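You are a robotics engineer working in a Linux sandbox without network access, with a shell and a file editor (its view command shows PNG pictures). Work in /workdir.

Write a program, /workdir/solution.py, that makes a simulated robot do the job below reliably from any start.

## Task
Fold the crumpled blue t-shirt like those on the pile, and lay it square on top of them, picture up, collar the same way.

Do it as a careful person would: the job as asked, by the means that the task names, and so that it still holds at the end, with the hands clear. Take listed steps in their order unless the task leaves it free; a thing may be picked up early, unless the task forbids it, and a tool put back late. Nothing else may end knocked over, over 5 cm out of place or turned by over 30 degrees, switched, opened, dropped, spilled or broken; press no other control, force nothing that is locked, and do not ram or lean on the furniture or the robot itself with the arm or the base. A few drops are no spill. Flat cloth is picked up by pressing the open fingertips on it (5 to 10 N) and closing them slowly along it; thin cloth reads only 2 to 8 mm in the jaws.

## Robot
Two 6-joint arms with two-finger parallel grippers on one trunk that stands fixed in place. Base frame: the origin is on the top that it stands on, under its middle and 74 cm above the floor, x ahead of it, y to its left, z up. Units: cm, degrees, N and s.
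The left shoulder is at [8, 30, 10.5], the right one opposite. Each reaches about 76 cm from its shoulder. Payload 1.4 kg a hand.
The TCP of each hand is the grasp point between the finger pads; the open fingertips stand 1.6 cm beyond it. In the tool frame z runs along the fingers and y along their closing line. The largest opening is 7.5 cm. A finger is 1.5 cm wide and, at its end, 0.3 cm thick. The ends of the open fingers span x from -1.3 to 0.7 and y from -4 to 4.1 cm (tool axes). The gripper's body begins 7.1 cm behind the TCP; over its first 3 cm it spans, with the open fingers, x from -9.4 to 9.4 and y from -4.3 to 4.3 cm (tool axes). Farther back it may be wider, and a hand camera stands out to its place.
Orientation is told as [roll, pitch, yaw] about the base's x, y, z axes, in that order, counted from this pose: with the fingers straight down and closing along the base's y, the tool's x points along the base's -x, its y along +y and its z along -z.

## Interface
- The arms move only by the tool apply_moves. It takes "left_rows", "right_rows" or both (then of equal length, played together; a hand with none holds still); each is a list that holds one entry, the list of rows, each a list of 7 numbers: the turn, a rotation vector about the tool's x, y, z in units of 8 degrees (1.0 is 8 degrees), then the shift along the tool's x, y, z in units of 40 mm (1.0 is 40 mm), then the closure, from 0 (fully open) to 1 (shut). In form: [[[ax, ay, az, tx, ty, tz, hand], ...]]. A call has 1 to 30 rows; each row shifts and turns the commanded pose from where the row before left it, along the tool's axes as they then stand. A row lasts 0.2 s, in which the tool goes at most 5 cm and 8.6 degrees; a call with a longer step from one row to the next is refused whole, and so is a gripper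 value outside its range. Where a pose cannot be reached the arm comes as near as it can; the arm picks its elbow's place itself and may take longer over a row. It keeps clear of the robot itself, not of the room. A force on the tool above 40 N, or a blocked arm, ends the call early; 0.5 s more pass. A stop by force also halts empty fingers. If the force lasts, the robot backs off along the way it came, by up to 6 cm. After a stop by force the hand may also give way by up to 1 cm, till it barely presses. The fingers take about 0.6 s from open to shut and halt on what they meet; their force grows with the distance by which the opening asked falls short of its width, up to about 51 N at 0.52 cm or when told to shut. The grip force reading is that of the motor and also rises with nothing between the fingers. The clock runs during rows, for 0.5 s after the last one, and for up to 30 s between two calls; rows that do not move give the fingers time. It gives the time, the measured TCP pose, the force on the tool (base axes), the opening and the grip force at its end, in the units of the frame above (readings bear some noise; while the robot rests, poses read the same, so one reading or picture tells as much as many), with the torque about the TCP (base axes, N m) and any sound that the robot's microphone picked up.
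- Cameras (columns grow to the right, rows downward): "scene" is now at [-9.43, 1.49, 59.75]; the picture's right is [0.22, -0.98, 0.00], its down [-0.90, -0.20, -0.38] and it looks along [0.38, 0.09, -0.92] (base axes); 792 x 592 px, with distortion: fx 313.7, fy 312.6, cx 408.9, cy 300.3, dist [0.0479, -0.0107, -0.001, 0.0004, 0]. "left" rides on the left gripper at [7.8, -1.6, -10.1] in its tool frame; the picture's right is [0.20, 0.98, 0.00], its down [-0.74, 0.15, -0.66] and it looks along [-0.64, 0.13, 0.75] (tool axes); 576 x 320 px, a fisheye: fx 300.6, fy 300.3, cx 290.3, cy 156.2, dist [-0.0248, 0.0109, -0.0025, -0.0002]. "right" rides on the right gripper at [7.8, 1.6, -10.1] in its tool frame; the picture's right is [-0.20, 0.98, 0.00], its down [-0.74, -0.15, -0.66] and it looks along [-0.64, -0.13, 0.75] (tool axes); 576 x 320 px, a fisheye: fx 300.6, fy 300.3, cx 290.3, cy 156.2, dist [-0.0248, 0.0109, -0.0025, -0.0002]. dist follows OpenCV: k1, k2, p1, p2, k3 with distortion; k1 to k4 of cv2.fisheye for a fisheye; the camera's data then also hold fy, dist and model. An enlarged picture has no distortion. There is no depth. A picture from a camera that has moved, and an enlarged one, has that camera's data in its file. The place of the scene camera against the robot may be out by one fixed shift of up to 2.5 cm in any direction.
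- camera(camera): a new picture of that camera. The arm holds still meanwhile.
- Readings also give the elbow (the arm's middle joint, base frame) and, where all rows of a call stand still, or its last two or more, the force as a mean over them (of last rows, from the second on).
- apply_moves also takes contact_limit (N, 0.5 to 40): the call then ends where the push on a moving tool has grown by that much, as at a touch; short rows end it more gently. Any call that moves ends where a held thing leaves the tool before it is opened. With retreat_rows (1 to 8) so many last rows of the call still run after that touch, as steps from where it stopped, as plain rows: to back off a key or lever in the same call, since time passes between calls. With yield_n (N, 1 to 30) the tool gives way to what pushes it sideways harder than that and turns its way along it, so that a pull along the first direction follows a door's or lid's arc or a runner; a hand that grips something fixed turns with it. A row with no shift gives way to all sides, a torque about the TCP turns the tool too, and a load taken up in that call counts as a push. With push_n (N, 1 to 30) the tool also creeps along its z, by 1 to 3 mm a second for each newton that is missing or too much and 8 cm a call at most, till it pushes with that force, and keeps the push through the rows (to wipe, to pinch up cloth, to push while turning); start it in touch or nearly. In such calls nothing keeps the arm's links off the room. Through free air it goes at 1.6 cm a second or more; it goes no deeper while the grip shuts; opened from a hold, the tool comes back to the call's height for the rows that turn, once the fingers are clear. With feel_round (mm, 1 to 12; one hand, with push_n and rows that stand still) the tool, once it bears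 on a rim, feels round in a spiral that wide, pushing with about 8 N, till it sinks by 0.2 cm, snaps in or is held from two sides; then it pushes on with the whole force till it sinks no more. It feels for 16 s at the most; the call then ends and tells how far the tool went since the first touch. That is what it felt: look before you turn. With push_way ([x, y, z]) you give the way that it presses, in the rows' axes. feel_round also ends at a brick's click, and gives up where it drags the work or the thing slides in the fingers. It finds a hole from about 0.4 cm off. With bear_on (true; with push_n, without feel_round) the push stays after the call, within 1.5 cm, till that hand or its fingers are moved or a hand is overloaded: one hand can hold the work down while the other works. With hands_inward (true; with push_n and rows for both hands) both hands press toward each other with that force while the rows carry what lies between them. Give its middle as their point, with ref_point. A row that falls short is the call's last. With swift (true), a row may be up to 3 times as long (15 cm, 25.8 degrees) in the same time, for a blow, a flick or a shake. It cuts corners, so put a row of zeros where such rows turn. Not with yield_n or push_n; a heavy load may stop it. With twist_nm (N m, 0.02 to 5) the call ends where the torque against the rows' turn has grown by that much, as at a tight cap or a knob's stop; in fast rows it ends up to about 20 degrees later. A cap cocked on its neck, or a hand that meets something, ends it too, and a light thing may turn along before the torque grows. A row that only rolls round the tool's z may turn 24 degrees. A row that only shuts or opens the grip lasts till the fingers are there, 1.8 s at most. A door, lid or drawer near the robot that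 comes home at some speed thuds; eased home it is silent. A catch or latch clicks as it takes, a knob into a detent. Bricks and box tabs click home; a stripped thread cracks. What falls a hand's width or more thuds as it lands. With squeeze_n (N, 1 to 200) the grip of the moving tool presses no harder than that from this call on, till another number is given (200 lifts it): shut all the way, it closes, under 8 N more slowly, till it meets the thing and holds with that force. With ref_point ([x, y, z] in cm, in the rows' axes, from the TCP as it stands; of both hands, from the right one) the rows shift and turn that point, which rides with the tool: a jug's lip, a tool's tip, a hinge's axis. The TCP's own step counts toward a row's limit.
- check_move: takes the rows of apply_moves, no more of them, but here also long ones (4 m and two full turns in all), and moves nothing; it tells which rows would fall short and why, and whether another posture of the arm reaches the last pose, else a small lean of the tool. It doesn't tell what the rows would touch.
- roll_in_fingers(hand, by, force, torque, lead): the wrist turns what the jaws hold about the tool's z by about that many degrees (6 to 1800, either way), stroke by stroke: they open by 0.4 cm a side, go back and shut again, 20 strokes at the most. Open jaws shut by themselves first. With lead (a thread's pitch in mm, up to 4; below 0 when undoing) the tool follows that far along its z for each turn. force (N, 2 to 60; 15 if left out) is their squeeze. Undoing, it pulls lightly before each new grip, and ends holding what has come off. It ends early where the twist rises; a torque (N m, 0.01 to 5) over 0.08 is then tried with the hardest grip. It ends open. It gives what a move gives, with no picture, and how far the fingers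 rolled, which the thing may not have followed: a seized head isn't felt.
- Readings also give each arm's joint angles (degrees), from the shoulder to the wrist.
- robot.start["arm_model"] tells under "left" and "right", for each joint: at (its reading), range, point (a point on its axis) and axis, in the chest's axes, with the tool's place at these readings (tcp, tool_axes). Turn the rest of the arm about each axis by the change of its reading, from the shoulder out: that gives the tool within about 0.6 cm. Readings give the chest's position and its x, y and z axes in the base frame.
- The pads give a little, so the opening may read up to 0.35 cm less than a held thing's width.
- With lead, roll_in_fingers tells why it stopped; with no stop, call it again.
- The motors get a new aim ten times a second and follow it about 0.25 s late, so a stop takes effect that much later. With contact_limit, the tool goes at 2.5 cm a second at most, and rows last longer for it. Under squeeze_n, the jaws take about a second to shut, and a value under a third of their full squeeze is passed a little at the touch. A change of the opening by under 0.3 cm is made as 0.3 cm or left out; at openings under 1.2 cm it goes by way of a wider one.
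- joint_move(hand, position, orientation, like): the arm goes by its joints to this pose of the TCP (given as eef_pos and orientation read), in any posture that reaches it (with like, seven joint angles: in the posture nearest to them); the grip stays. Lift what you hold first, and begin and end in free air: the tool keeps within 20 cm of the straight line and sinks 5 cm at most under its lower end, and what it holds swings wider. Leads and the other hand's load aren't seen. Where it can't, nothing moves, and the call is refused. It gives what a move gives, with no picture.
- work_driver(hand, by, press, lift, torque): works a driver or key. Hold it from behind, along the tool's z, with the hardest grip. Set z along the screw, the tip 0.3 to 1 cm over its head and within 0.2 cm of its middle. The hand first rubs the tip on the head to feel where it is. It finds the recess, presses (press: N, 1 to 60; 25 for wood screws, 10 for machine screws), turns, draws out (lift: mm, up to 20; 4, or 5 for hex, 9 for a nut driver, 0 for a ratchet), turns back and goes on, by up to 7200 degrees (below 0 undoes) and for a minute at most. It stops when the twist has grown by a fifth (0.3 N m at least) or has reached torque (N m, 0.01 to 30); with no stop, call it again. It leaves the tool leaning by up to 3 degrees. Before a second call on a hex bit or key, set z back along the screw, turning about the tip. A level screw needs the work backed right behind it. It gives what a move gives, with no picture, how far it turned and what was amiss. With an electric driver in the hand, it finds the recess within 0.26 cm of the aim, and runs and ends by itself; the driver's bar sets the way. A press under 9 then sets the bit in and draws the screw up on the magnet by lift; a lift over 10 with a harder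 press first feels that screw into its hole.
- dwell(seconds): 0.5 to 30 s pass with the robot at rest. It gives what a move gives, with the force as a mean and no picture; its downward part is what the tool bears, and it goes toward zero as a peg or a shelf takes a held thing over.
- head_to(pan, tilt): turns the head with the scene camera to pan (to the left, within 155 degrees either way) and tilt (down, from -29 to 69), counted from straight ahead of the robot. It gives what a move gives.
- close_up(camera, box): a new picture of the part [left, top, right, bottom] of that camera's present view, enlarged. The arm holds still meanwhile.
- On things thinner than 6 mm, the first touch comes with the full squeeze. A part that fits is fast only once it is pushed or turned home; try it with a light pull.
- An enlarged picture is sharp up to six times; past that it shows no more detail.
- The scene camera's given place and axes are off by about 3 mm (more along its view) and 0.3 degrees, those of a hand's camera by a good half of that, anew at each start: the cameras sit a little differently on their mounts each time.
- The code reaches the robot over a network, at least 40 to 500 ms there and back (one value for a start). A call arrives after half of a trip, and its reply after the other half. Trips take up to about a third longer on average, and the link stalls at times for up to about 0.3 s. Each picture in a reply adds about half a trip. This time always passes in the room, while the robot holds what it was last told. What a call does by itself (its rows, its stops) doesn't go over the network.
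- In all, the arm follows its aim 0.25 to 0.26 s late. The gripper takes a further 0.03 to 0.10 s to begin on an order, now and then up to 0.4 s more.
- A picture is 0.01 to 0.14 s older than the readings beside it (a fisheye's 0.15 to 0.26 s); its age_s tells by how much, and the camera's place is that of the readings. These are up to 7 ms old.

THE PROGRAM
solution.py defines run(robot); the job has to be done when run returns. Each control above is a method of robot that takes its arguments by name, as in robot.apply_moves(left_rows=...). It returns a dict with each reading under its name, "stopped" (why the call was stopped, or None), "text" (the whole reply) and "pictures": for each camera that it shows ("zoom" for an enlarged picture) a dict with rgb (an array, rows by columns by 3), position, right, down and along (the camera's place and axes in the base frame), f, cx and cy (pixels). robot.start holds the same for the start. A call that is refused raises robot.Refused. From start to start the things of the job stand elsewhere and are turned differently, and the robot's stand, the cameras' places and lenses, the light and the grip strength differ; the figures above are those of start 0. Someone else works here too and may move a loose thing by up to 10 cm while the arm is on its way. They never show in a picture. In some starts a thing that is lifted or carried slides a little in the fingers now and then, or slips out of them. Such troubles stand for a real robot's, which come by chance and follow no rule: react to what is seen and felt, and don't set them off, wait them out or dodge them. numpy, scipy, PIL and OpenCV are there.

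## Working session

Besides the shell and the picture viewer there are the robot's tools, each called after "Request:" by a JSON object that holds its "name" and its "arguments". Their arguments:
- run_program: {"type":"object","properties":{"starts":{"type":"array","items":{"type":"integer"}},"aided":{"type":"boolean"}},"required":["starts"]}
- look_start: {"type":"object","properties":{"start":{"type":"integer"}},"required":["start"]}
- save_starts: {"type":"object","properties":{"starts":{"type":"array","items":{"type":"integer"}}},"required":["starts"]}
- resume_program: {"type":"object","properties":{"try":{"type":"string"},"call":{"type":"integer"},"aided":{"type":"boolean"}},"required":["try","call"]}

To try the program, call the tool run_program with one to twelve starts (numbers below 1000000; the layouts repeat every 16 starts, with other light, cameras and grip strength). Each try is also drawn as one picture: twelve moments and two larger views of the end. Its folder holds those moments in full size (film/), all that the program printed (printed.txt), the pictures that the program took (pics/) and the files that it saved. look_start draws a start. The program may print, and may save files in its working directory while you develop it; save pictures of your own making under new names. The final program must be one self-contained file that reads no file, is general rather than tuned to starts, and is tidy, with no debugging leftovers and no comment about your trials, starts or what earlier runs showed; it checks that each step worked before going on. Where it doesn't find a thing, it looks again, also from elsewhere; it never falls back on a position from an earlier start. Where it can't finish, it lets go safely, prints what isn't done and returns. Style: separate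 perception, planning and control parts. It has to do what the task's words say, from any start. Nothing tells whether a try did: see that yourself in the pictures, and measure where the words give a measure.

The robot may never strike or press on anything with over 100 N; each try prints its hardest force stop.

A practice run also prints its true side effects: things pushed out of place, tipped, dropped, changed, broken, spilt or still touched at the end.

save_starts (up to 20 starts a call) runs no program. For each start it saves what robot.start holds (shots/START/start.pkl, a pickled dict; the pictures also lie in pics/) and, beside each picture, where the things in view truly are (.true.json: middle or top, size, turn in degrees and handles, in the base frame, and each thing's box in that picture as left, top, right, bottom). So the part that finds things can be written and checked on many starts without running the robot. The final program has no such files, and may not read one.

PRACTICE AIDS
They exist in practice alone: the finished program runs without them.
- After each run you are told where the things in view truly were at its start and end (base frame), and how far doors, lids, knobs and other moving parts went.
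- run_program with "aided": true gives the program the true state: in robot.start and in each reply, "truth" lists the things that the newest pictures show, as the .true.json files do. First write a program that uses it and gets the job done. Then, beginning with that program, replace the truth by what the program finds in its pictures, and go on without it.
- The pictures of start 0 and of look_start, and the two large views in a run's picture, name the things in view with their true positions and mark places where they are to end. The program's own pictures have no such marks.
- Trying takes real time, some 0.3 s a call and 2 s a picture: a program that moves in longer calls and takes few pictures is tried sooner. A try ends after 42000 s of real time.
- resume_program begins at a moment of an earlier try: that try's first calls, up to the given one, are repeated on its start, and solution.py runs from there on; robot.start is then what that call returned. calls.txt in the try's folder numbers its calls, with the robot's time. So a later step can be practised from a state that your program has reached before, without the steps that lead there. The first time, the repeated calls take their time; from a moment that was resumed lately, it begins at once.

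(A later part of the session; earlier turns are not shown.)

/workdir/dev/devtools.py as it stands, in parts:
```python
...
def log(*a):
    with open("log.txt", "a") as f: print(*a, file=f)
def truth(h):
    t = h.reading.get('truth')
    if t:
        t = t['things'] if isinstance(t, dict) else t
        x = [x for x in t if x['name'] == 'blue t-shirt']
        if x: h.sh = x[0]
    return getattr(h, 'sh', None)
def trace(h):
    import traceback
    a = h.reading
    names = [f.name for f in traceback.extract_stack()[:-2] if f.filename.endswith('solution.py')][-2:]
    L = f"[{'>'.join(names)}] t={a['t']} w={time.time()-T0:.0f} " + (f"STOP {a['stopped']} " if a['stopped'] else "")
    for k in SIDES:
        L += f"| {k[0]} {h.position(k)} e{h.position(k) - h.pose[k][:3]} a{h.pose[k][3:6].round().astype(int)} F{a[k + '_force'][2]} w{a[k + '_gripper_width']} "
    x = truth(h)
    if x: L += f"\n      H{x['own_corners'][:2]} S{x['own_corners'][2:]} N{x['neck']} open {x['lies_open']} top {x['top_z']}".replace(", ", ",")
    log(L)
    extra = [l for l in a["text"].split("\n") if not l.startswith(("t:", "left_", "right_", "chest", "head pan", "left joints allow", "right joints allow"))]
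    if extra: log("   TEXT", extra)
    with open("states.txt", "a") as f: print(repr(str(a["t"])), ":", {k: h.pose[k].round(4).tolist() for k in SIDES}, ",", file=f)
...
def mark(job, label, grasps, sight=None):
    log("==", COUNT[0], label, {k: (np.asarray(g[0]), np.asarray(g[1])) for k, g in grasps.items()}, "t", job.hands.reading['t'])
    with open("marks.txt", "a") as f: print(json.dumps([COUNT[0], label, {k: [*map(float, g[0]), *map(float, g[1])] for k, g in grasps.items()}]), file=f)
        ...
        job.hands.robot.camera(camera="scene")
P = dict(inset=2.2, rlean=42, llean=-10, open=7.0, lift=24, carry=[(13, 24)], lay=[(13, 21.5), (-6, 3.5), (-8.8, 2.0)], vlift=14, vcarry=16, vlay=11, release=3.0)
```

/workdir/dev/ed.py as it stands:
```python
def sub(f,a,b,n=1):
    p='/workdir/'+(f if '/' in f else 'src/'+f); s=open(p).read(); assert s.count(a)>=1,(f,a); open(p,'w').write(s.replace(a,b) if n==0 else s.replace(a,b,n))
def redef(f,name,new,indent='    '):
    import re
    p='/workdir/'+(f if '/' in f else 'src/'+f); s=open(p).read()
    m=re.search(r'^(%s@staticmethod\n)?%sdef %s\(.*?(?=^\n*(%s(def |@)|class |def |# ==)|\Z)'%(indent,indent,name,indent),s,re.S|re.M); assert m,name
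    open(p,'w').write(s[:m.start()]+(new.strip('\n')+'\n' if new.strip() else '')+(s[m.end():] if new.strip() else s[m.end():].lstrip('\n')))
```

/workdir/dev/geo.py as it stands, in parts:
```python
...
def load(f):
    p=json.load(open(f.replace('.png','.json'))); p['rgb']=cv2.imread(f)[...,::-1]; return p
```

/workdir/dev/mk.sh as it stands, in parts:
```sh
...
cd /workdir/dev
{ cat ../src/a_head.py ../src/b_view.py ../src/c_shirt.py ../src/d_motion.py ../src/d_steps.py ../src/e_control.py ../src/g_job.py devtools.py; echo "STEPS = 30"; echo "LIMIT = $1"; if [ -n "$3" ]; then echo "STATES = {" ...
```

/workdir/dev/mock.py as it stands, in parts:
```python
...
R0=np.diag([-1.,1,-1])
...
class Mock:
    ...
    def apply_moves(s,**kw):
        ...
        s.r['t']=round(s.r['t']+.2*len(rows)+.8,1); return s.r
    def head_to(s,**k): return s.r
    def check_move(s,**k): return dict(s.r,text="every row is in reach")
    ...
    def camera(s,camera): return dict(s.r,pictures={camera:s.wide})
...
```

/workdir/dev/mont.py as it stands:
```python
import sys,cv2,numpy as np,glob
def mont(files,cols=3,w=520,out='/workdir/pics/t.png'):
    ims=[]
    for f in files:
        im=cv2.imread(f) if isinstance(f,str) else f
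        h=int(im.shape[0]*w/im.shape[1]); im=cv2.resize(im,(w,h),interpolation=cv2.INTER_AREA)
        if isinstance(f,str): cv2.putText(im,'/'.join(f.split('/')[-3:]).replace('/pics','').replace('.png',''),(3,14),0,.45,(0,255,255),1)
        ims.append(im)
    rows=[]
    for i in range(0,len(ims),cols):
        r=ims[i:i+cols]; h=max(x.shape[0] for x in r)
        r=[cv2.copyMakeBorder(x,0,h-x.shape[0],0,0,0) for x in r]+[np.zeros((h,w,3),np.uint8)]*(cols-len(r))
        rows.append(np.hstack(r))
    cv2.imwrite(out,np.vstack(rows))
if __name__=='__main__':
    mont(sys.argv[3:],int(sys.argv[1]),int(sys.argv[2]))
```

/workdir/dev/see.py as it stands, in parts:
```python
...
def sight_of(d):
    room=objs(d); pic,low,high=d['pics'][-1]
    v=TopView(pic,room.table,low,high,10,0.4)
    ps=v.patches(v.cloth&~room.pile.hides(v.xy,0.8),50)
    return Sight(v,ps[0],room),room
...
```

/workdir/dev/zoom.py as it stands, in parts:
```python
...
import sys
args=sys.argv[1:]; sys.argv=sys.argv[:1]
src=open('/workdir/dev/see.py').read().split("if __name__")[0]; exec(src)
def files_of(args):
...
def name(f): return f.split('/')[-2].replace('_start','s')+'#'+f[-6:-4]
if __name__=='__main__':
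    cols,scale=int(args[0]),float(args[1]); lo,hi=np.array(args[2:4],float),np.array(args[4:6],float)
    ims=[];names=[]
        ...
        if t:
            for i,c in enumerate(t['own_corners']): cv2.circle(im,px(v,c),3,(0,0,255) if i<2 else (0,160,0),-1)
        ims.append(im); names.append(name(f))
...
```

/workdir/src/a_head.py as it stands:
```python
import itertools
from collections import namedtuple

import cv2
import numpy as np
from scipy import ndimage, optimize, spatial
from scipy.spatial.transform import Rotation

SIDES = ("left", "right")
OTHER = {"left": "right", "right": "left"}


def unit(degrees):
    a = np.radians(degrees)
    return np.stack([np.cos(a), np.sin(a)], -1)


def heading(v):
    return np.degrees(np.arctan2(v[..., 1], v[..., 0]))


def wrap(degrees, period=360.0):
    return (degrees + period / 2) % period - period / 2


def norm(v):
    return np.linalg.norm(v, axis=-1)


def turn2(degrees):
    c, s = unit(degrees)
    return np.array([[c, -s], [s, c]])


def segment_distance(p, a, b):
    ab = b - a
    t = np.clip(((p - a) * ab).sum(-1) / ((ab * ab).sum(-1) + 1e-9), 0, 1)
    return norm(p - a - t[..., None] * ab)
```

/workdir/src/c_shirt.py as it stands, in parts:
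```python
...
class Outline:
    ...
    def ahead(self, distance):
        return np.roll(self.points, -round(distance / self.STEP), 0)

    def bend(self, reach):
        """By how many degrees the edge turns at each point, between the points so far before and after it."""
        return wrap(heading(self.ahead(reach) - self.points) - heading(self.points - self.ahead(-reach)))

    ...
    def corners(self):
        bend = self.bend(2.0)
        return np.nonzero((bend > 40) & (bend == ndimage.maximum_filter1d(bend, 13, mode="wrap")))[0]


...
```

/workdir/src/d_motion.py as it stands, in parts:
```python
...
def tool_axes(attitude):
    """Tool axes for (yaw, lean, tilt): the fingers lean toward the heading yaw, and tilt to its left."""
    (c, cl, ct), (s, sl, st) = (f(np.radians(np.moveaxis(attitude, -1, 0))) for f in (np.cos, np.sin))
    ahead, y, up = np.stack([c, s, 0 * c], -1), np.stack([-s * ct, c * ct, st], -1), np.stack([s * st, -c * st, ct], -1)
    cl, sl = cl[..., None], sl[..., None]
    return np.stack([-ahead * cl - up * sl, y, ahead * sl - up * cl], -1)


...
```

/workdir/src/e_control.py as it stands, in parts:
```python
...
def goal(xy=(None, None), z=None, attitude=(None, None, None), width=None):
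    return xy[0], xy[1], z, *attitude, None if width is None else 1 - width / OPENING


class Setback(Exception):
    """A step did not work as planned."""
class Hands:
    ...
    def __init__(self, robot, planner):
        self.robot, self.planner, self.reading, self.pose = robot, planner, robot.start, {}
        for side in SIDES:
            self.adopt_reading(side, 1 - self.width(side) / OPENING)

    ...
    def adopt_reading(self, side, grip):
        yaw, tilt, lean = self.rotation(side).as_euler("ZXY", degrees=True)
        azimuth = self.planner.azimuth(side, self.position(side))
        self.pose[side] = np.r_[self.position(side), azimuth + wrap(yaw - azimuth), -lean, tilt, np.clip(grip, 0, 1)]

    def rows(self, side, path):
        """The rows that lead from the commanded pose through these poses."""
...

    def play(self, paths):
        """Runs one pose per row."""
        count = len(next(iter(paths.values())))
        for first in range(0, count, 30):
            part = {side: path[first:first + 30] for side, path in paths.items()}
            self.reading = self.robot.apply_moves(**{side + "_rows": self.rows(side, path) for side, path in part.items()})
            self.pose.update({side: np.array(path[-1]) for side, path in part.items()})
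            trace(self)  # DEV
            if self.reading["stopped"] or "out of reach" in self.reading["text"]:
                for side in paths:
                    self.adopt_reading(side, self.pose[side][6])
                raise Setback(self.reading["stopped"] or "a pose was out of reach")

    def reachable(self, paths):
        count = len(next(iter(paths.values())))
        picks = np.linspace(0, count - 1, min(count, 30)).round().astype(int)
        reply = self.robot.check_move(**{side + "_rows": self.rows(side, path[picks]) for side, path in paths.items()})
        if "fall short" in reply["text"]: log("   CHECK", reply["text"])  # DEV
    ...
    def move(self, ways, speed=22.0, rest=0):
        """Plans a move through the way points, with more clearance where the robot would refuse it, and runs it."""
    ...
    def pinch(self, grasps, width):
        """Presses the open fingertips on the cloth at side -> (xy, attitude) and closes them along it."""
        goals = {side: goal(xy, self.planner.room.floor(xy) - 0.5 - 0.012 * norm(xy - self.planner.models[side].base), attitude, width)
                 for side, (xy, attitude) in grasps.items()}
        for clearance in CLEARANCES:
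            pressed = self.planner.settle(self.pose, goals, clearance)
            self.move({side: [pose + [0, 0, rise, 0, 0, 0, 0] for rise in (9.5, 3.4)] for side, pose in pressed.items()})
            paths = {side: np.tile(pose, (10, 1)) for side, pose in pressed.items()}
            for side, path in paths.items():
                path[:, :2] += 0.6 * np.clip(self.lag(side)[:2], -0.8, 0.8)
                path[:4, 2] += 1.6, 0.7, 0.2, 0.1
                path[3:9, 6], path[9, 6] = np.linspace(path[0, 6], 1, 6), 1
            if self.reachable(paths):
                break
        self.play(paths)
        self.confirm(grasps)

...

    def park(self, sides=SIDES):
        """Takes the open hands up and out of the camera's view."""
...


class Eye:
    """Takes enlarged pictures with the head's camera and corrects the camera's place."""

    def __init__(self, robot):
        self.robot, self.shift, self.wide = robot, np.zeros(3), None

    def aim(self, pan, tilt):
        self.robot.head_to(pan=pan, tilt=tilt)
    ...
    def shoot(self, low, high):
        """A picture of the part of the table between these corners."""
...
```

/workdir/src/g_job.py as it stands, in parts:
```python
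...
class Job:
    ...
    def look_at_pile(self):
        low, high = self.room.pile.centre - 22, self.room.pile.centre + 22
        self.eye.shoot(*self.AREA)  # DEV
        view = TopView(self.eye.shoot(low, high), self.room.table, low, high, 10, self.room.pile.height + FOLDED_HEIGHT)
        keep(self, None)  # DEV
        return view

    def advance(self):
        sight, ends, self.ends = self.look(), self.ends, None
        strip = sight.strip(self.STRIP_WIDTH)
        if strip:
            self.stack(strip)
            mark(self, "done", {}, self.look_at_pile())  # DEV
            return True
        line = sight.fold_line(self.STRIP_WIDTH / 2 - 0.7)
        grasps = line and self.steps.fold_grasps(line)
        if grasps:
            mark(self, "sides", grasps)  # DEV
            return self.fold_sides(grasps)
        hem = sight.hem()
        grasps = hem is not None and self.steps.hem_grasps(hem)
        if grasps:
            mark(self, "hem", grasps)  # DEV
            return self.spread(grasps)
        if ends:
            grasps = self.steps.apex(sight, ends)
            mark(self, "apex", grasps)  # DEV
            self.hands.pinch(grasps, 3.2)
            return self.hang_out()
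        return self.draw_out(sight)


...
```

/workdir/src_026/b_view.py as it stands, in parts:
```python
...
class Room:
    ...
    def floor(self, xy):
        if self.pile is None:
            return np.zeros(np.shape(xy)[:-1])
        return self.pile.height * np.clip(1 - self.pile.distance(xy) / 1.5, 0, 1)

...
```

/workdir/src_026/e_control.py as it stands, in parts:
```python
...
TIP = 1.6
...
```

```bash
cd /workdir; cut -c1-220 runs/028_start2/log.txt; ls runs/028_start2/pics | grep png | tail -12; python3 dev/mont.py 3 560 $(ls runs/028_start2/pics/*scene.png | tail -4) $(ls runs/028_start2/pics/*zoom.png | tail -2)
```

```text
state restored 101.6
[park>move] t=102.4 w=5 | l [25.  29.1 20.4] e[-0.5  0.  -0.1] a[ 0 20  0] F-1.0 w4.03 | r [ 25.  -29.1  20.3] e[-0.5  0.  -0.2] a[ 0 20  0] F-1.3 w4.03 
      H[[18.7,-20.9,0.2],[27.8,-20.3,0.2]] S[[26.6,12.2,0.5],[27.2,13.2,1.6]] N[22.3,21.2,0.2] open 0.54 top 2.7
   strip [-9.3  9.3] -0.06664054682015941 -26.885586152387422 16.476023415093998 0.588505682036395
== 1 strip {'right': (array([16.1, -0.4]), array([ 0.6, 42. ,  0. ])), 'left': (array([30.4, -0.3]), array([  0.6, -10. ,   0. ]))} t 102.4
[pinch>move] t=108.4 w=16 | l [30.6  0.4  3. ] e[0.2 0.6 0.5] a[  1 -10   0] F1.0 w7.1 | r [16.3 -0.5  2.6] e[ 0.2 -0.1  0.1] a[-8 18  0] F1.3 w7.1 
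      H[[18.7,-20.9,0.2],[27.8,-20.3,0.2]] S[[26.6,12.2,0.5],[27.2,13.2,1.6]] N[22.3,21.2,0.2] open 0.54 top 2.7
[stack>pinch] t=116.7 w=85 | l [30.6 -0.5  0.5] e[0.3 0.2 1.4] a[  1 -10   0] F6.8 w0.49 | r [16.7  1.   0.9] e[0.7 1.4 1.8] a[-8 18  0] F12.3 w0.66 
      H[[17.8,-17.4,0.2],[27.2,-17.8,0.2]] S[[27.4,10.2,0.4],[28.3,10.9,1.5]] N[24.4,19.1,0.2] open 0.47 top 3.1
[stack>move] t=120.2 w=112 | l [30.2 -0.  23.2] e[-0.2  0.2 -0.8] a[  6   3 -26] F0.8 w0.46 | r [16.1 -0.5 22.9] e[-0.  -0.1 -1.1] a[ 9 49  6] F-1.3 w0.63 
      H[[20.8,-4.2,4.9],[29.8,-1.5,4.0]] S[[26.5,-1.0,7.9],[25.5,-0.2,8.6]] N[23.4,-0.6,2.4] open 0.11 top 25.0
[stack>move] t=124.6 w=146 | l [37.8 35.7 28.4] e[-0.8 -0.1  0.2] a[ 50  17 -27] F-2.9 w0.46 | r [28.9 25.5 28. ] e[ 0.2  0.  -0.2] a[50 61  7] F-1.6 w0.63 
      H[[34.3,25.4,8.8],[40.1,36.2,9.6]] S[[36.6,33.0,13.0],[35.3,31.4,12.7]] N[33.9,31.6,6.9] open 0.12 top 29.7
[stack>move] t=129.4 w=190 | l [54.5 20.9  6.6] e[-0.6  0.2  0.6] a[48 10 -4] F-1.4 w0.46 | r [44.2 11.8  7.4] e[0.  1.4 1. ] a[44 49  0] F3.9 w0.63 
      H[[33.8,21.5,5.2],[43.7,31.5,4.7]] S[[40.6,27.5,5.8],[40.0,26.2,4.7]] N[34.4,29.3,4.3] open 0.3 top 8.4
[stack>release] t=135.5 w=244 | l [54.4 20.8  6.6] e[-0.6  0.1  0.2] a[48 10 -4] F1.2 w1.55 | r [44.1 12.1  7.7] e[-0.   1.8  0.9] a[44 49  0] F-0.2 w1.52 
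      H[[33.7,21.6,5.2],[43.6,31.6,4.7]] S[[40.5,27.5,5.8],[39.9,26.3,4.7]] N[34.4,29.3,4.3] open 0.31 top 8.4
   TEXT ["right hand out of reach, approached as far as the arm can: row 1 (row 1: the arm can't take that pose from this posture; short by 0.0 cm and 3.0 degrees)"]
SETBACK a pose was out of reach
[let_go>release] t=136.9 w=259 | l [54.8 21.2  6.4] e[ 0.4  0.3 -0.5] a[48  9 -4] F0.4 w3.56 | r [44.4 11.1  7. ] e[ 0.3 -1.1 -0.9] a[45 52  2] F1.4 w3.53 
      H[[33.7,21.5,5.2],[43.6,31.6,4.7]] S[[40.5,27.5,5.7],[39.9,26.3,4.7]] N[34.4,29.2,4.3] open 0.31 top 8.3
[park>move] t=141.0 w=281 | l [26.1 29.  20.1] e[ 0.6 -0.1 -0.4] a[ 0 20  0] F1.1 w3.86 | r [ 25.7 -30.8  19.1] e[ 0.2 -1.7 -1.4] a[ 0 20  0] F-2.6 w3.83 
      H[[33.7,21.5,5.1],[43.6,31.6,4.7]] S[[40.4,27.5,5.7],[39.9,26.3,4.7]] N[34.4,29.2,4.3] open 0.32 top 8.4
074_scene.png
075_zoom.png
076_zoom.png
077_zoom.png
078_zoom.png
086_scene.png
089_scene.png
092_scene.png
098_zoom.png
```

View /workdir/pics/t.png

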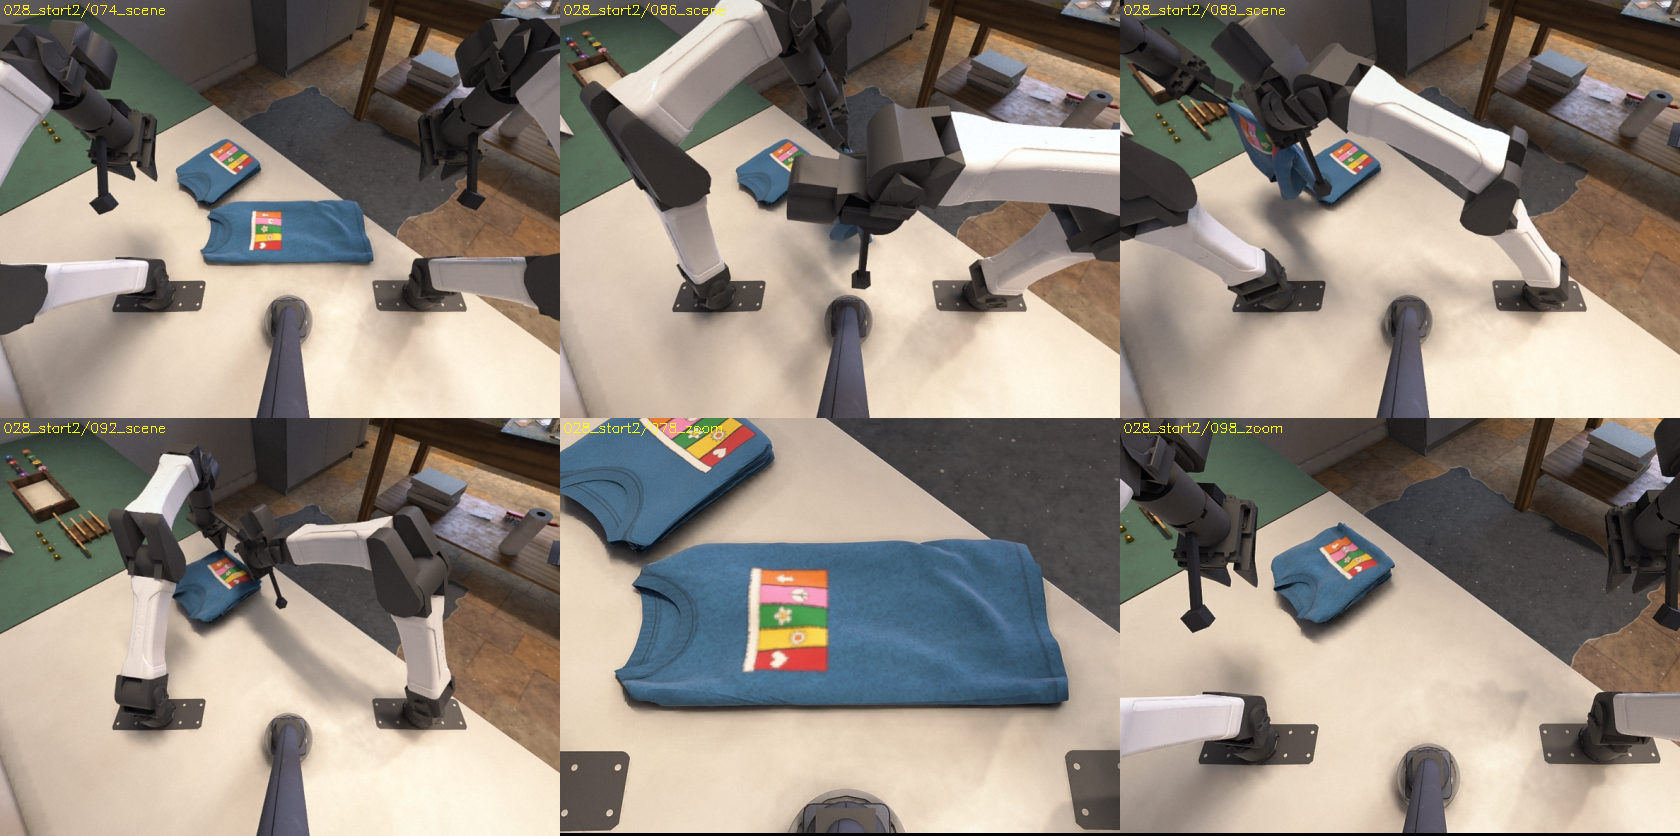

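```bash
cd /workdir && ls runs/028_start2/film; python3 -c "
import cv2; im=cv2.imread('runs/028_start2/film.png'); print(im.shape)"
```

```text
00_98s.png
01_103s.png
02_103s.png
03_104s.png
04_117s.png
05_120s.png
06_120s.png
07_125s.png
08_129s.png
09_137s.png
10_137s.png
11_141s.png
(1000, 1280, 3)
```

View /workdir/runs/028_start2/film.png

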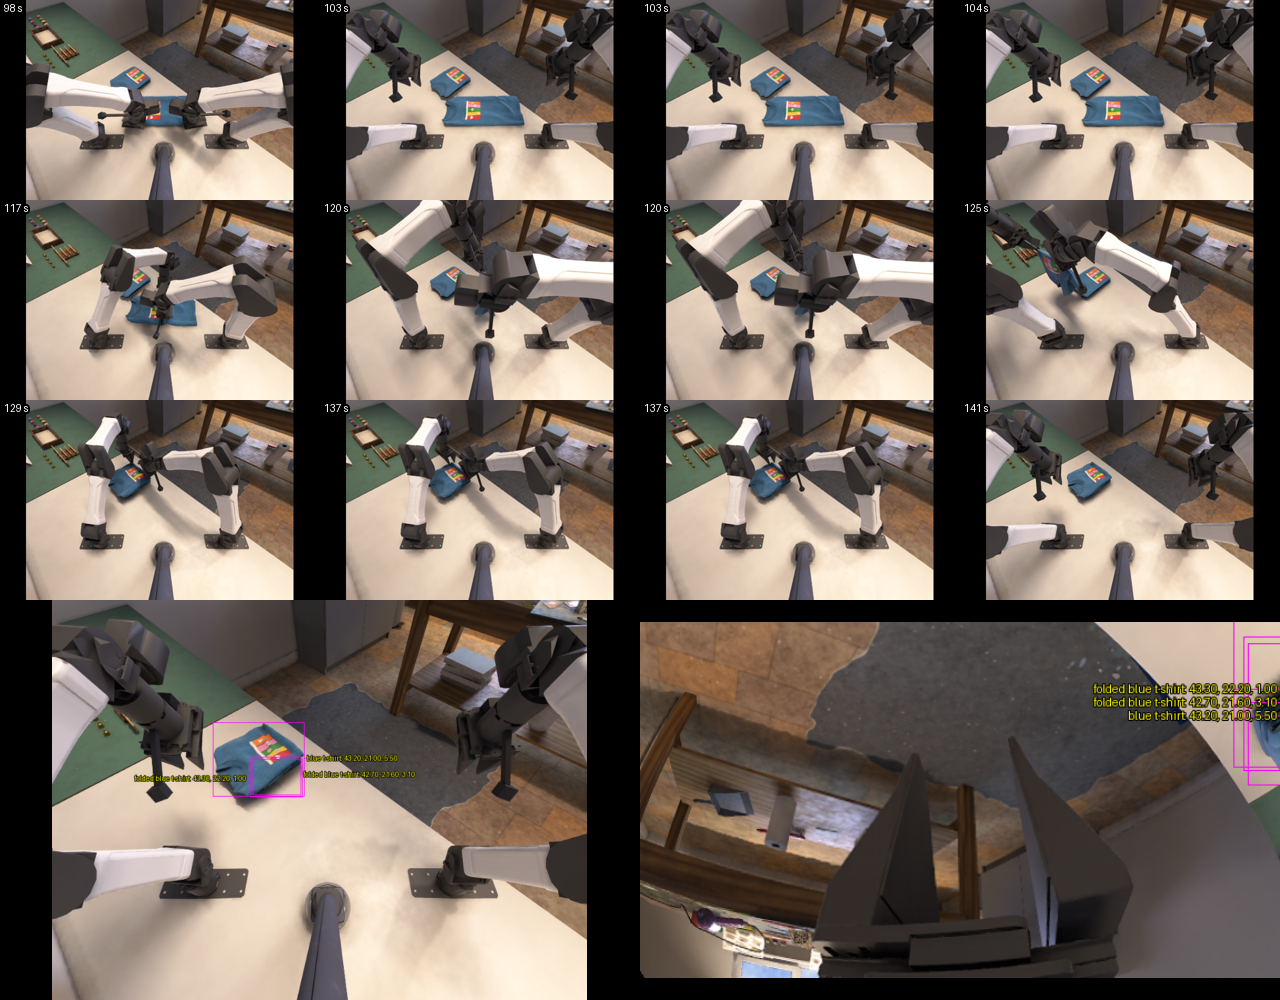

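```bash
cd /workdir && python3 - <<'EOF'
exec(open('/workdir/dev/ed.py').read())
sub('a_head.py','import itertools\n','import itertools\nimport re\n')
redef('e_control.py','play','''
    def play(self, paths):
        """Runs one pose per row, and goes on after a row that fell only a little short."""
        done, count = 0, len(next(iter(paths.values())))
        while done < count:
            part = {side: path[done:done + 30] for side, path in paths.items()}
            self.reading = self.robot.apply_moves(**{side + "_rows": self.rows(side, path) for side, path in part.items()})
            short = np.array(re.findall(r"row (\\d+): [^;]*; short by ([\\d.]+) cm and ([\\d.]+) deg", self.reading["text"]), float).reshape(-1, 3)
            done += int(short[:, 0].min(initial=min(30, count - done)))
            self.pose.update({side: np.array(path[done - 1]) for side, path in paths.items()})
            trace(self)  # DEV
            self.astray = self.astray or len(short) > 0 or bool(self.reading["stopped"])
            if self.reading["stopped"] or (short[:, 1:] > [0.8, 5.0]).any():
                for side in paths:
                    self.adopt_reading(side, self.pose[side][6])
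                raise Setback(self.reading["stopped"] or "a pose was out of reach")
''')
redef('e_control.py','park','''
    def park(self, sides=SIDES):
        """Takes the open hands up and out of the camera's view. After a cut-off move, their commanded poses are set anew."""
        self.move({side: [goal(z=max(self.pose[side][2], self.planner.room.floor(self.pose[side][:2]) + 9.5), width=4.0),
                          goal(self.planner.models[side].base * [1, 0.97] + [19.5, 0], 20.5, (0, 20, 0))] for side in sides})
        if self.astray:
            for side in sides:
                axes = tool_axes(self.pose[side][3:6])
                self.reading = self.robot.joint_move(hand=side, position=(self.pose[side][:3] - TIP * axes[:, 2]).tolist(),
                                                     orientation=Rotation.from_matrix(axes * [-1, 1, -1]).as_euler("xyz", degrees=True).tolist())
                trace(self)  # DEV
            self.astray = len(sides) < len(SIDES)
''')
sub('e_control.py','''robot.start, {}
''','''robot.start, {}
        self.astray = True
''')
sub('e_control.py','path[:4, 2] += 1.6, 0.7, 0.2, 0.1','path[:, 2] += 1.6, 0.7, 0.2, 0.1, 0, -0.1, 0, -0.1, 0, 0.1')
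sub('dev/devtools.py','''    if extra: log("   TEXT", extra)''','''    if any(extra): log("   TEXT", extra, a.get("left_joint angles"), a.get("right_joint angles"))''')
sub('dev/devtools.py','''lay=[(13, 21.5), (-6, 3.5), (-8.8, 2.0)]''','''lay=[(13, 21.5), (-6, 4.0), (-8.8, 2.8)]''')
open('/workdir/dev/devtools.py','a').write('''
def inspect(job):
    h, pile = job.hands, job.room.pile
    u, v = pile.axes.T
    t = truth(h)
    if t: log("RESULT corners", ((np.array(t["corners"])[:, :2] - pile.centre) @ pile.axes).tolist(), "top", t["top_z"], t)
    job.eye.shoot(pile.centre - 15, pile.centre + 15)
    if not P.get("inspect", 1): return
    try:
        h.move({"right": [goal(pile.centre - 19 * u - 4 * v, 9, (pile.up - 90, 35, 0), 7.5)]}); h.robot.camera(camera="right")
        h.move({"right": [goal(pile.centre - 22 * v - 6 * u, 12, (pile.up - 30, 25, 0))]}); h.robot.camera(camera="right")
        h.park(["right"])
        h.move({"left": [goal(pile.centre + 19 * v - 2 * u, 10, (pile.up - 175, 25, 0), 7.5)]}); h.robot.camera(camera="left")
        h.park(["left"])
    except Setback as e: log("inspect", e)
''')
sub('g_job.py','''            mark(self, "done", {}, self.look_at_pile())  # DEV
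''','''            mark(self, "done", {}, self.look_at_pile())  # DEV
            inspect(self)  # DEV
''')
sub('dev/mock.py','''    def head_to''','''    def joint_move(s,hand,position,orientation):
        R=Rot.from_euler('xyz',orientation,degrees=True).as_matrix()@R0
        assert np.abs(s.p[hand]-position).max()<.05 and np.abs(R-s.R[hand]).max()<.01,(s.p[hand],position,R,s.R[hand]); return s.r
    def head_to''')
EOF
echo "OLD_TCP = True" > dev/x.py; dev/mk.sh 10 x.py 026_start2; python3 dev/mock.py 2 $(ls runs/026_start2/pics/*zoom.png | tail -2 | head -1) | tail -12
```

```text
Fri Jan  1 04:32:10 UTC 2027
[stack>move] t=11.6 w=2 | l [30.3 -0.3 24. ] a[  7   2 -25] w0.3 | r [16.2 -0.4 24. ] a[10 49  5] w0.3 
[stack>move] t=15.8 w=2 | l [38.6 35.8 28.2] a[ 50  17 -27] w0.3 | r [28.7 25.6 28.2] a[48 62  6] w0.3 
[stack>move] t=20.2 w=2 | l [54.2 20.6  7. ] a[44 12 -2] w0.3 | r [44.4 10.4  7. ] a[45 53  1] w0.3 
[stack>release] t=21.6 w=2 | l [54.2 20.6  7.3] a[44 12 -2] w3.0 | r [44.4 10.4  7.3] a[45 53  1] w3.0 
[stack>move] t=23.4 w=2 | l [57.8 17.1  8.3] a[ 44  17 -11] w3.0 | r [48.   6.9  8.3] a[45 53  1] w3.0 
[park>move] t=26.8 w=3 | l [25.5 29.1 20.5] a[ 0 20  0] w4.0 | r [ 25.5 -29.1  20.5] a[ 0 20  0] w4.0 
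== 2 done {} t 26.8
[inspect>move] t=29.8 w=3 | l [25.5 29.1 20.5] a[ 0 20  0] w4.0 | r [32.6  5.2  9. ] a[46 35  0] w7.5 
[inspect>move] t=32.8 w=3 | l [25.5 29.1 20.5] a[ 0 20  0] w4.0 | r [54.6  2.  12. ] a[102  31 -21] w7.5 
[park>move] t=37.2 w=3 | l [25.5 29.1 20.5] a[ 0 20  0] w4.0 | r [ 25.5 -29.1  20.5] a[ 0 20  0] w4.0 
[inspect>move] t=39.6 w=3 | l [27.9 33.4 10. ] a[-39  25   0] w7.5 | r [ 25.5 -29.1  20.5] a[ 0 20  0] w4.0 
[park>move] t=42.2 w=3 | l [25.5 29.1 20.5] a[ 0 20  0] w4.0 | r [ 25.5 -29.1  20.5] a[ 0 20  0] w4.0 
```

Request:
{"name": "resume_program", "arguments": {"try": "026_start2", "call": 54, "aided": true}}

```text
start 2: the program ran to its end; ended at 153 s after 45 calls; force stops 0; side effects: none; picture: runs/029_start2/film.png
truly, at the start (base frame, cm): blue t-shirt middle [15.9, -4.8, 2.4], its own corners (two of the hem, then the upper outer ends) [[14.4, -7.5, 0.1], [16.8, -6.7, 0.1], [17.5, 0.4, 0.1], [20.7, -11.5, 0.7]], the middle of its top edge [11.5, -0.7, 1.0], 23% lying open; folded blue t-shirt middle [42.7, 21.7, 3.1], turned 46.0 degrees; folded blue t-shirt middle [43.3, 22.2, 1.0], turned 44.0 degrees
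truly, at the end (base frame, cm): blue t-shirt middle [43.6, 20.7, 5.5], its own corners (two of the hem, then the upper outer ends) [[34.9, 21.5, 5.1], [44.5, 32.9, 4.4], [40.9, 26.9, 5.3], [39.1, 26.2, 5.9]], the middle of its top edge [34.9, 28.9, 4.3], 32% lying open; folded blue t-shirt middle [42.7, 21.6, 3.1], turned 46.0 degrees; folded blue t-shirt middle [43.3, 22.2, 1.0], turned 44.0 degrees
```

```bash
cd /workdir; grep -v "^      H" runs/029_start2/log.txt | cut -c1-330 ; cat > dev/res.py <<'EOF'
import sys,glob,cv2,numpy as np,re
sys.path.insert(0,'/workdir/dev'); from mont import mont
fs=[]
for pat in sys.argv[3:]:
  for r in sorted(glob.glob('/workdir/runs/'+pat),key=lambda r:[int(x) for x in re.findall(r'\d+',r)]):
    if 'RESULT' not in open(r+'/log.txt').read(): continue
    fs+=[sorted(glob.glob(r+'/pics/*zoom.png'))[-1]]
    if sys.argv[1] in '24': fs+=sorted(glob.glob(r+'/pics/*right.png'))[-2:]+sorted(glob.glob(r+'/pics/*left.png'))[-1:]
mont(fs,int(sys.argv[1]),int(sys.argv[2]))
EOF
python3 dev/res.py 2 700 029_start2
```

```text
state restored 101.6
[park>move] t=102.4 w=5 | l [25.  29.1 20.4] e[-0.5  0.  -0.1] a[ 0 20  0] F-1.0 w4.03 | r [ 25.  -29.1  20.3] e[-0.5  0.  -0.2] a[ 0 20  0] F-1.3 w4.03 
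[run>survey] t=103.2 w=5 | l [25.1 29.2 20.3] e[-0.4  0.  -0.2] a[ 0 20  0] F-1.4 w4.03 | r [ 25.  -29.1  20.3] e[-0.5  0.  -0.2] a[ 0 20  0] F-1.7 w4.03 
[run>survey] t=103.9 w=6 | l [25.1 29.2 20.3] e[-0.4  0.1 -0.2] a[ 0 20  0] F-1.4 w4.03 | r [ 25.2 -29.1  20.3] e[-0.3 -0.  -0.2] a[ 0 20  0] F-0.9 w4.03 
   strip [-9.3  9.3] -0.04568885285647717 -26.89073399035717 16.48339071822163 0.5941665895185295
== 1 strip {'right': (array([16.1, -0.4]), array([ 0.6, 42. ,  0. ])), 'left': (array([30.4, -0.3]), array([  0.6, -10. ,   0. ]))} t 103.9
[pinch>move] t=109.8 w=14 | l [30.5 -0.2  3.1] e[0.1 0.1 0.6] a[  1 -10   0] F0.4 w7.0 | r [16.2 -0.2  3.1] e[0.  0.2 0.6] a[-8 18  0] F1.4 w7.1 
[stack>pinch] t=112.4 w=36 | l [30.4 -0.5  0.5] e[-0.  -0.2  1.3] a[  1 -11   0] F5.9 w0.36 | r [16.6  1.   0.9] e[0.5 1.5 1.7] a[-8 18  0] F8.5 w0.53 
[stack>move] t=116.1 w=69 | l [30.3 -0.3 23.1] e[-0.1  0.  -0.9] a[  5   1 -27] F-2.3 w0.33 | r [16.1 -0.4 23.2] e[-0.1  0.  -0.8] a[ 8 48  7] F-1.7 w0.53 
[stack>move] t=120.7 w=104 | l [38.2 35.5 28.1] e[-0.4 -0.3 -0.1] a[ 51  13 -31] F-1.7 w0.33 | r [28.7 25.5 28.4] e[ 0.1 -0.   0.2] a[50 61  8] F-2.6 w0.53 
[stack>move] t=125.5 w=151 | l [54.4 20.8  7.5] e[-0.2 -0.1  0.4] a[ 47  -3 -14] F-0.5 w0.33 | r [44.1 11.7  7.3] e[-0.2  1.3  0.5] a[46 43  0] F1.7 w0.53 
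[stack>release] t=132.0 w=209 | l [54.8 20.9  7.9] e[ 0.1 -0.1  0.5] a[ 47  -3 -14] F-0.9 w3.04 | r [44.5 10.9  7. ] e[ 0.2  0.5 -0.1] a[46 43  0] F-0.4 w3.04 
[stack>move] t=133.9 w=227 | l [58.1 17.6  8.5] e[-0.1  0.2  0.1] a[ 50   1 -21] F0.4 w3.04 | r [47.7  7.1  7.9] e[-0.2  0.1 -0.2] a[46 43  0] F-0.8 w3.04 
[park>move] t=137.3 w=234 | l [26.  28.8 20.7] e[ 0.5 -0.4  0.2] a[ 0 20  0] F0.4 w4.03 | r [ 25.3 -29.   20.4] e[-0.2  0.1 -0.1] a[ 0 20  0] F-1.5 w3.96 
== 2 done {} t 137.3
RESULT corners [[-10.070957583844411, 10.401230974083012], [-10.593697659869264, -10.523078878643739], [7.854860945170095, -11.071426757665993], [10.405968895797225, 8.613639872250378]] top 7.7 {'name': 'blue t-shirt', 'centre': [43.6, 20.7, 5.5], 'corners': [[28.5, 21.6, 5.5], [43.2, 6.7, 6.0], [56.4, 19.6, 5.7], [44.0, 35.1, 5
[inspect>move] t=140.4 w=238 | l [26.  28.8 20.7] e[ 0.5 -0.4  0.2] a[ 0 20  0] F1.0 w4.03 | r [32.3  4.5  9. ] e[-0.3 -0.7 -0. ] a[46 35  0] F0.1 w7.49 
[inspect>move] t=143.5 w=240 | l [25.9 28.8 20.7] e[ 0.4 -0.4  0.2] a[ 0 20  0] F0.1 w4.03 | r [54.4  2.1 12.2] e[-0.3  0.   0.2] a[102  31 -21] F-1.9 w7.49 
[park>move] t=148.3 w=243 | l [25.9 28.8 20.7] e[ 0.4 -0.4  0.2] a[ 0 20  0] F1.5 w4.03 | r [ 25.9 -29.1  20.6] e[ 0.4 -0.   0.1] a[ 0 20  0] F1.2 w3.99 
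[inspect>move] t=150.7 w=245 | l [27.9 33.4 10.4] e[-0.  -0.   0.4] a[-39  25   0] F1.4 w7.33 | r [ 25.9 -29.1  20.6] e[ 0.4 -0.   0.1] a[ 0 20  0] F0.6 w3.99 
[park>move] t=153.3 w=247 | l [25.7 29.1 20.4] e[ 0.2 -0.1 -0.1] a[ 0 20  0] F0.4 w4.03 | r [ 25.9 -29.1  20.6] e[ 0.4 -0.   0.1] a[ 0 20  0] F1.0 w3.99 
```

View /workdir/pics/t.png

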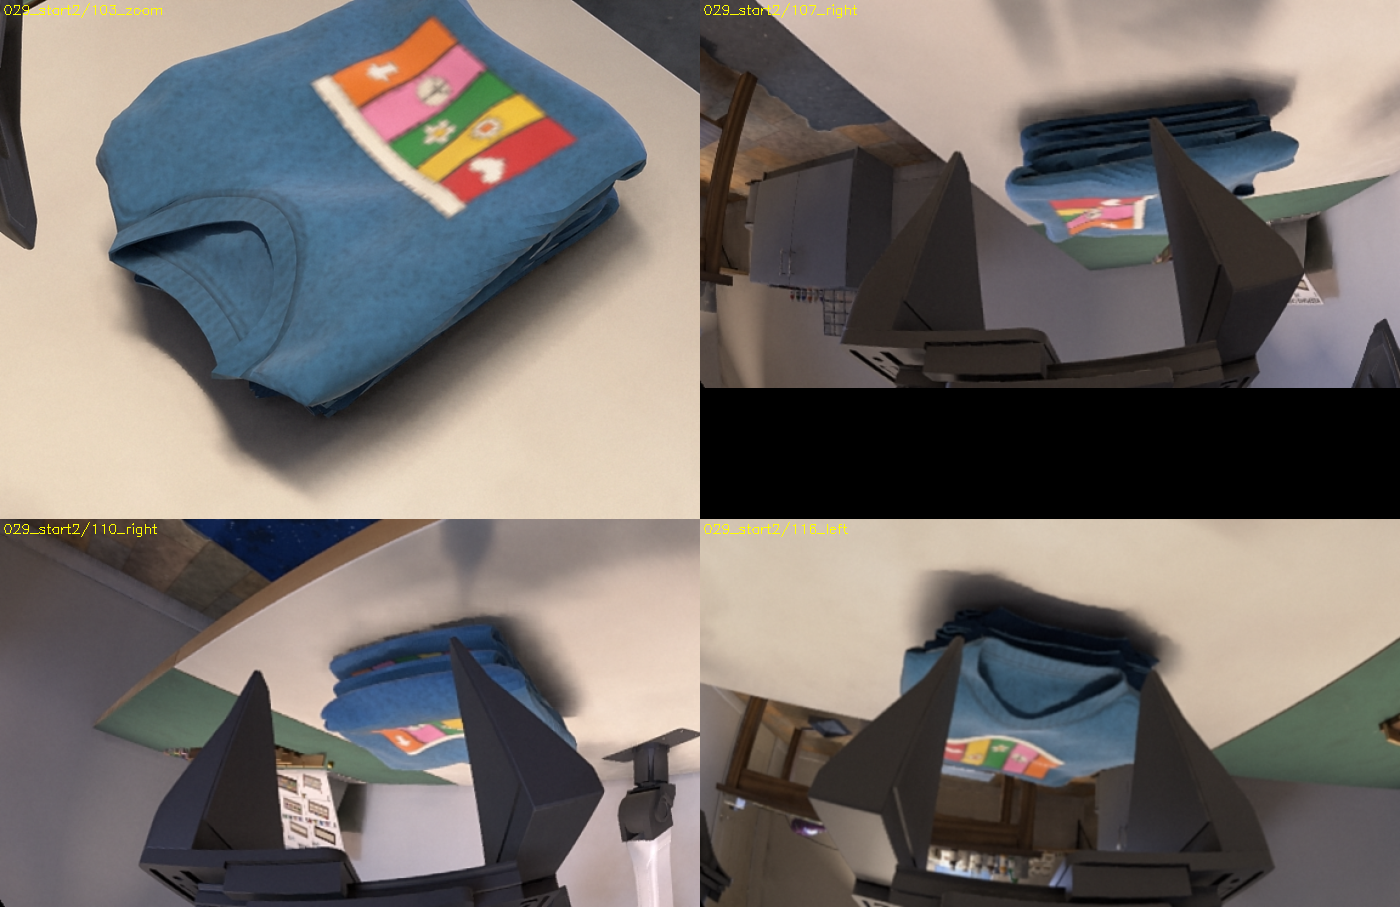

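```bash
cd /workdir && cat > dev/hemfeat.py <<'EOF'
import sys; args=sys.argv[1:]
exec(open('/workdir/dev/zoom.py').read().split("if __name__=='__main__':\n    cols")[0].replace("args=sys.argv[1:]; ",""))
for f in files_of(args):
    d=pickle.load(open(f,'rb'))
    try: s,room=sight_of(d)
    except Exception as e: continue
    o=s.outline; H=np.array(d['truth']['own_corners'])[:2,:2]; b3=o.bend(3.0)
    for first,last in itertools.permutations(o.corners(),2):
        st=(first+np.arange((last-first)%len(o.points)+1))%len(o.points); ends=o.points[[first,last]]; chord=norm(ends[1]-ends[0])
        if 22<chord<35 and len(st)*o.STEP<1.15*chord and s.free[st].all():
            err=min(norm(ends-H).max(),norm(ends-H[::-1]).max()); a=heading(ends[1]-ends[0])
            dev=np.abs((o.points[st]-ends[0])@unit(a+90)).max()
            sides=[wrap(heading(o.ahead(k*3.5)[i]-o.points[i])-a-90) for k,i in ((-1,first),(1,last))]
            pr='' if s.print.up is None or s.print.centre is None else f"print {wrap(s.print.up-a-90):.0f} {(s.print.centre-ends.mean(0))@unit(a):.1f}"
            sm=np.minimum(o.stitch[st]/0.035,1).mean()
            if sm>0.35 or err<5: print(name(f),'TRUE' if err<5 else '    ',f"err {err:.1f} chord {chord:.1f} arc {len(st)*o.STEP/chord:.2f} dev {dev:.1f} sides {sides[0]:.0f} {sides[1]:.0f} st {sm:.2f} {(o.stitch[st]>0.03).mean():.2f} head {a:.0f}",pr)
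EOF
python3 dev/hemfeat.py '026_*' | sort -k2,2r -s | cut -c1-130
```

```text
026s0#07 TRUE err 0.8 chord 30.4 arc 1.02 dev 0.3 sides 7 -0 st 0.99 0.98 head 97 
026s1#03 TRUE err 1.1 chord 31.3 arc 1.02 dev 1.5 sides -5 3 st 1.00 1.00 head 90 print 2 -0.9
026s2#03 TRUE err 3.8 chord 27.7 arc 1.02 dev 0.9 sides 24 -3 st 0.99 0.98 head 95 print -6 -1.3
026s3#03 TRUE err 0.4 chord 31.2 arc 1.03 dev 2.3 sides -1 -2 st 1.00 1.00 head 86 print 4 -1.2
026s4#04 TRUE err 0.3 chord 32.5 arc 1.01 dev 0.9 sides -5 5 st 1.00 1.00 head 178 
026s4#05 TRUE err 0.4 chord 31.8 arc 1.01 dev 0.7 sides 3 0 st 1.00 1.00 head 180 
026s4#06 TRUE err 0.3 chord 32.0 arc 1.01 dev 0.8 sides -2 2 st 1.00 1.00 head -179 
026s5#03 TRUE err 4.8 chord 32.3 arc 1.11 dev 4.1 sides 4 -5 st 0.91 0.87 head 87 print 8 -2.4
026s5#03 TRUE err 0.9 chord 30.0 arc 1.02 dev 0.4 sides 6 -12 st 1.00 1.00 head 95 print -0 -1.8
026s6#03 TRUE err 1.1 chord 30.2 arc 1.02 dev 1.0 sides -1 -14 st 1.00 1.00 head 88 print 5 0.1
026s7#03 TRUE err 1.4 chord 30.6 arc 1.03 dev 1.8 sides -4 -1 st 0.47 0.12 head 88 print 5 -0.5
026s8#02 TRUE err 3.0 chord 28.2 arc 1.08 dev 3.5 sides 3 44 st 0.33 0.14 head 120 
026s8#04 TRUE err 0.8 chord 31.1 arc 1.01 dev 0.4 sides 9 -7 st 1.00 1.00 head 168 
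026s9#02 TRUE err 4.8 chord 26.9 arc 1.09 dev 3.7 sides 28 10 st 0.46 0.26 head 117 
026s9#04 TRUE err 2.5 chord 30.1 arc 1.04 dev 2.5 sides -21 -8 st 0.70 0.61 head 85 
026s10#03 TRUE err 0.3 chord 30.7 arc 1.03 dev 1.7 sides -20 2 st 0.54 0.24 head 91 print -1 -1.1
026s0#02      err 26.4 chord 24.0 arc 1.11 dev 3.7 sides 37 -30 st 0.56 0.33 head 71 
026s0#03      err 25.0 chord 33.7 arc 1.08 dev 4.5 sides 1 16 st 0.60 0.23 head 68 
026s0#03      err 16.6 chord 23.0 arc 1.03 dev 1.2 sides 37 5 st 0.51 0.08 head 79 
026s0#04      err 33.6 chord 33.5 arc 1.11 dev 2.2 sides 7 1 st 0.48 0.25 head -88 
026s0#04      err 26.6 chord 26.5 arc 1.12 dev 3.2 sides 12 -77 st 0.36 0.09 head -92 
026s0#06      err 29.3 chord 29.2 arc 1.06 dev 2.6 sides 48 38 st 0.61 0.48 head -77 
026s0#06      err 26.6 chord 33.0 arc 1.06 dev 1.9 sides 16 -28 st 0.38 0.25 head 82 
026s0#06      err 26.6 chord 34.4 arc 1.10 dev 2.9 sides 12 15 st 0.43 0.31 head 86 
026s0#07      err 19.5 chord 28.3 arc 1.03 dev 1.2 sides -17 -38 st 0.87 0.83 head -102 
026s0#07      err 18.2 chord 33.2 arc 1.08 dev 2.2 sides -20 -66 st 0.90 0.86 head -99 
026s3#05      err 17.4 chord 33.6 arc 1.12 dev 4.0 sides -9 -38 st 0.87 0.74 head -119 
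026s3#05      err 7.2 chord 24.1 arc 1.12 dev 2.7 sides -0 -45 st 0.82 0.64 head -128 
026s3#05      err 17.4 chord 25.0 arc 1.11 dev 2.0 sides 67 -47 st 0.84 0.68 head -110 
026s3#06      err 23.8 chord 33.8 arc 1.07 dev 2.0 sides 32 13 st 0.59 0.46 head 71 
026s3#06      err 21.5 chord 30.7 arc 1.06 dev 1.3 sides 62 10 st 0.55 0.39 head 73 
026s3#06      err 15.0 chord 22.1 arc 1.03 dev 0.9 sides 55 8 st 0.57 0.41 head 75 
026s3#06      err 25.5 chord 28.3 arc 1.07 dev 1.9 sides 38 8 st 0.62 0.50 head -96 
026s3#06      err 21.7 chord 24.3 arc 1.07 dev 2.4 sides 41 -79 st 0.55 0.41 head -98 
026s4#02      err 30.5 chord 30.8 arc 1.10 dev 3.2 sides -23 -14 st 0.59 0.31 head 71 
026s4#02      err 26.7 chord 26.9 arc 1.04 dev 2.0 sides 27 -19 st 0.54 0.29 head 76 
026s4#03      err 22.0 chord 32.9 arc 1.08 dev 3.9 sides 0 15 st 0.81 0.62 head 70 
026s4#03      err 16.3 chord 26.0 arc 1.06 dev 2.4 sides 56 9 st 0.75 0.51 head 76 
026s4#03      err 16.3 chord 22.7 arc 1.03 dev 1.4 sides 57 5 st 0.73 0.48 head 80 
026s4#07      err 30.2 chord 33.2 arc 1.14 dev 2.6 sides 26 -11 st 0.45 0.29 head 103 
026s4#08      err 16.1 chord 22.3 arc 1.04 dev 2.1 sides -7 -37 st 0.37 0.06 head 100 
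026s4#08      err 23.1 chord 29.8 arc 1.08 dev 3.7 sides -15 -37 st 0.48 0.23 head 108 
026s5#02      err 24.5 chord 25.1 arc 1.08 dev 1.3 sides 85 3 st 0.43 0.26 head -72 print 176 -8.3
026s7#02      err 26.6 chord 23.6 arc 1.04 dev 1.1 sides 19 35 st 0.41 0.30 head -71 print -176 -7.5
026s7#03      err 15.2 chord 34.8 arc 1.09 dev 1.9 sides 72 -27 st 0.89 0.83 head -90 print -176 -0.6
026s7#04      err 34.8 chord 25.8 arc 1.09 dev 3.4 sides 30 -18 st 0.59 0.48 head -158 print 159 -0.9
026s8#02      err 27.7 chord 23.4 arc 1.14 dev 2.3 sides -44 -72 st 0.38 0.28 head 62 
026s8#03      err 23.8 chord 32.7 arc 1.09 dev 3.4 sides 21 14 st 0.50 0.05 head 74 
026s8#03      err 17.7 chord 22.8 arc 1.03 dev 1.6 sides 30 6 st 0.57 0.07 head 82 
026s8#06      err 27.8 chord 34.8 arc 1.13 dev 3.0 sides -7 14 st 0.54 0.29 head 108 
026s9#02      err 26.6 chord 23.7 arc 1.14 dev 3.5 sides -65 -69 st 0.42 0.12 head 62 
026s9#03      err 17.3 chord 23.1 arc 1.04 dev 1.5 sides 38 3 st 0.46 0.08 head 83 
026s9#04      err 14.8 chord 34.2 arc 1.02 dev 0.8 sides 21 -50 st 0.38 0.25 head -92 
026s9#05      err 30.5 chord 30.0 arc 1.09 dev 3.9 sides 47 -45 st 0.53 0.42 head -81 print 79 -6.6
026s9#05      err 26.7 chord 26.2 arc 1.09 dev 3.0 sides 105 -43 st 0.46 0.33 head -83 print 81 -9.2
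026s9#05      err 43.3 chord 27.9 arc 1.07 dev 2.5 sides 11 -46 st 0.51 0.27 head 166 print -167 4.9
026s9#05      err 33.2 chord 28.5 arc 1.11 dev 4.7 sides 32 3 st 0.48 0.30 head -155 print 154 -1.7
026s12#02      err 18.6 chord 29.0 arc 1.14 dev 2.9 sides 51 60 st 0.64 0.52 head -74 print 133 0.6
026s12#03      err 16.0 chord 32.3 arc 1.13 dev 4.6 sides -21 -46 st 0.55 0.35 head 92 print -21 0.2
026s12#04      err 18.6 chord 27.0 arc 1.08 dev 3.3 sides -14 2 st 0.73 0.41 head 152 print 160 -5.5
026s12#04      err 18.4 chord 22.1 arc 1.03 dev 1.2 sides 39 -7 st 0.65 0.24 head 161 print 151 -5.9
026s12#05      err 18.7 chord 26.9 arc 1.08 dev 3.5 sides -19 3 st 0.69 0.49 head 153 print 158 -5.6
026s12#05      err 17.9 chord 22.4 arc 1.02 dev 1.2 sides 38 -5 st 0.60 0.36 head 162 print 149 -5.7
026s12#06      err 19.0 chord 26.4 arc 1.08 dev 3.2 sides -16 3 st 0.67 0.49 head 155 print 157 -5.4
026s12#06      err 17.9 chord 22.6 arc 1.03 dev 1.3 sides 39 -5 st 0.59 0.38 head 163 print 149 -5.3
026s12#07      err 19.2 chord 25.9 arc 1.08 dev 3.2 sides -18 1 st 0.58 0.40 head 156 print 156 -5.2
026s12#07      err 18.3 chord 22.4 arc 1.03 dev 1.3 sides 37 -7 st 0.49 0.27 head 164 print 148 -5.0
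026s12#08      err 25.3 chord 26.4 arc 1.05 dev 2.0 sides -13 -51 st 0.63 0.40 head -79 print -93 10.0
```

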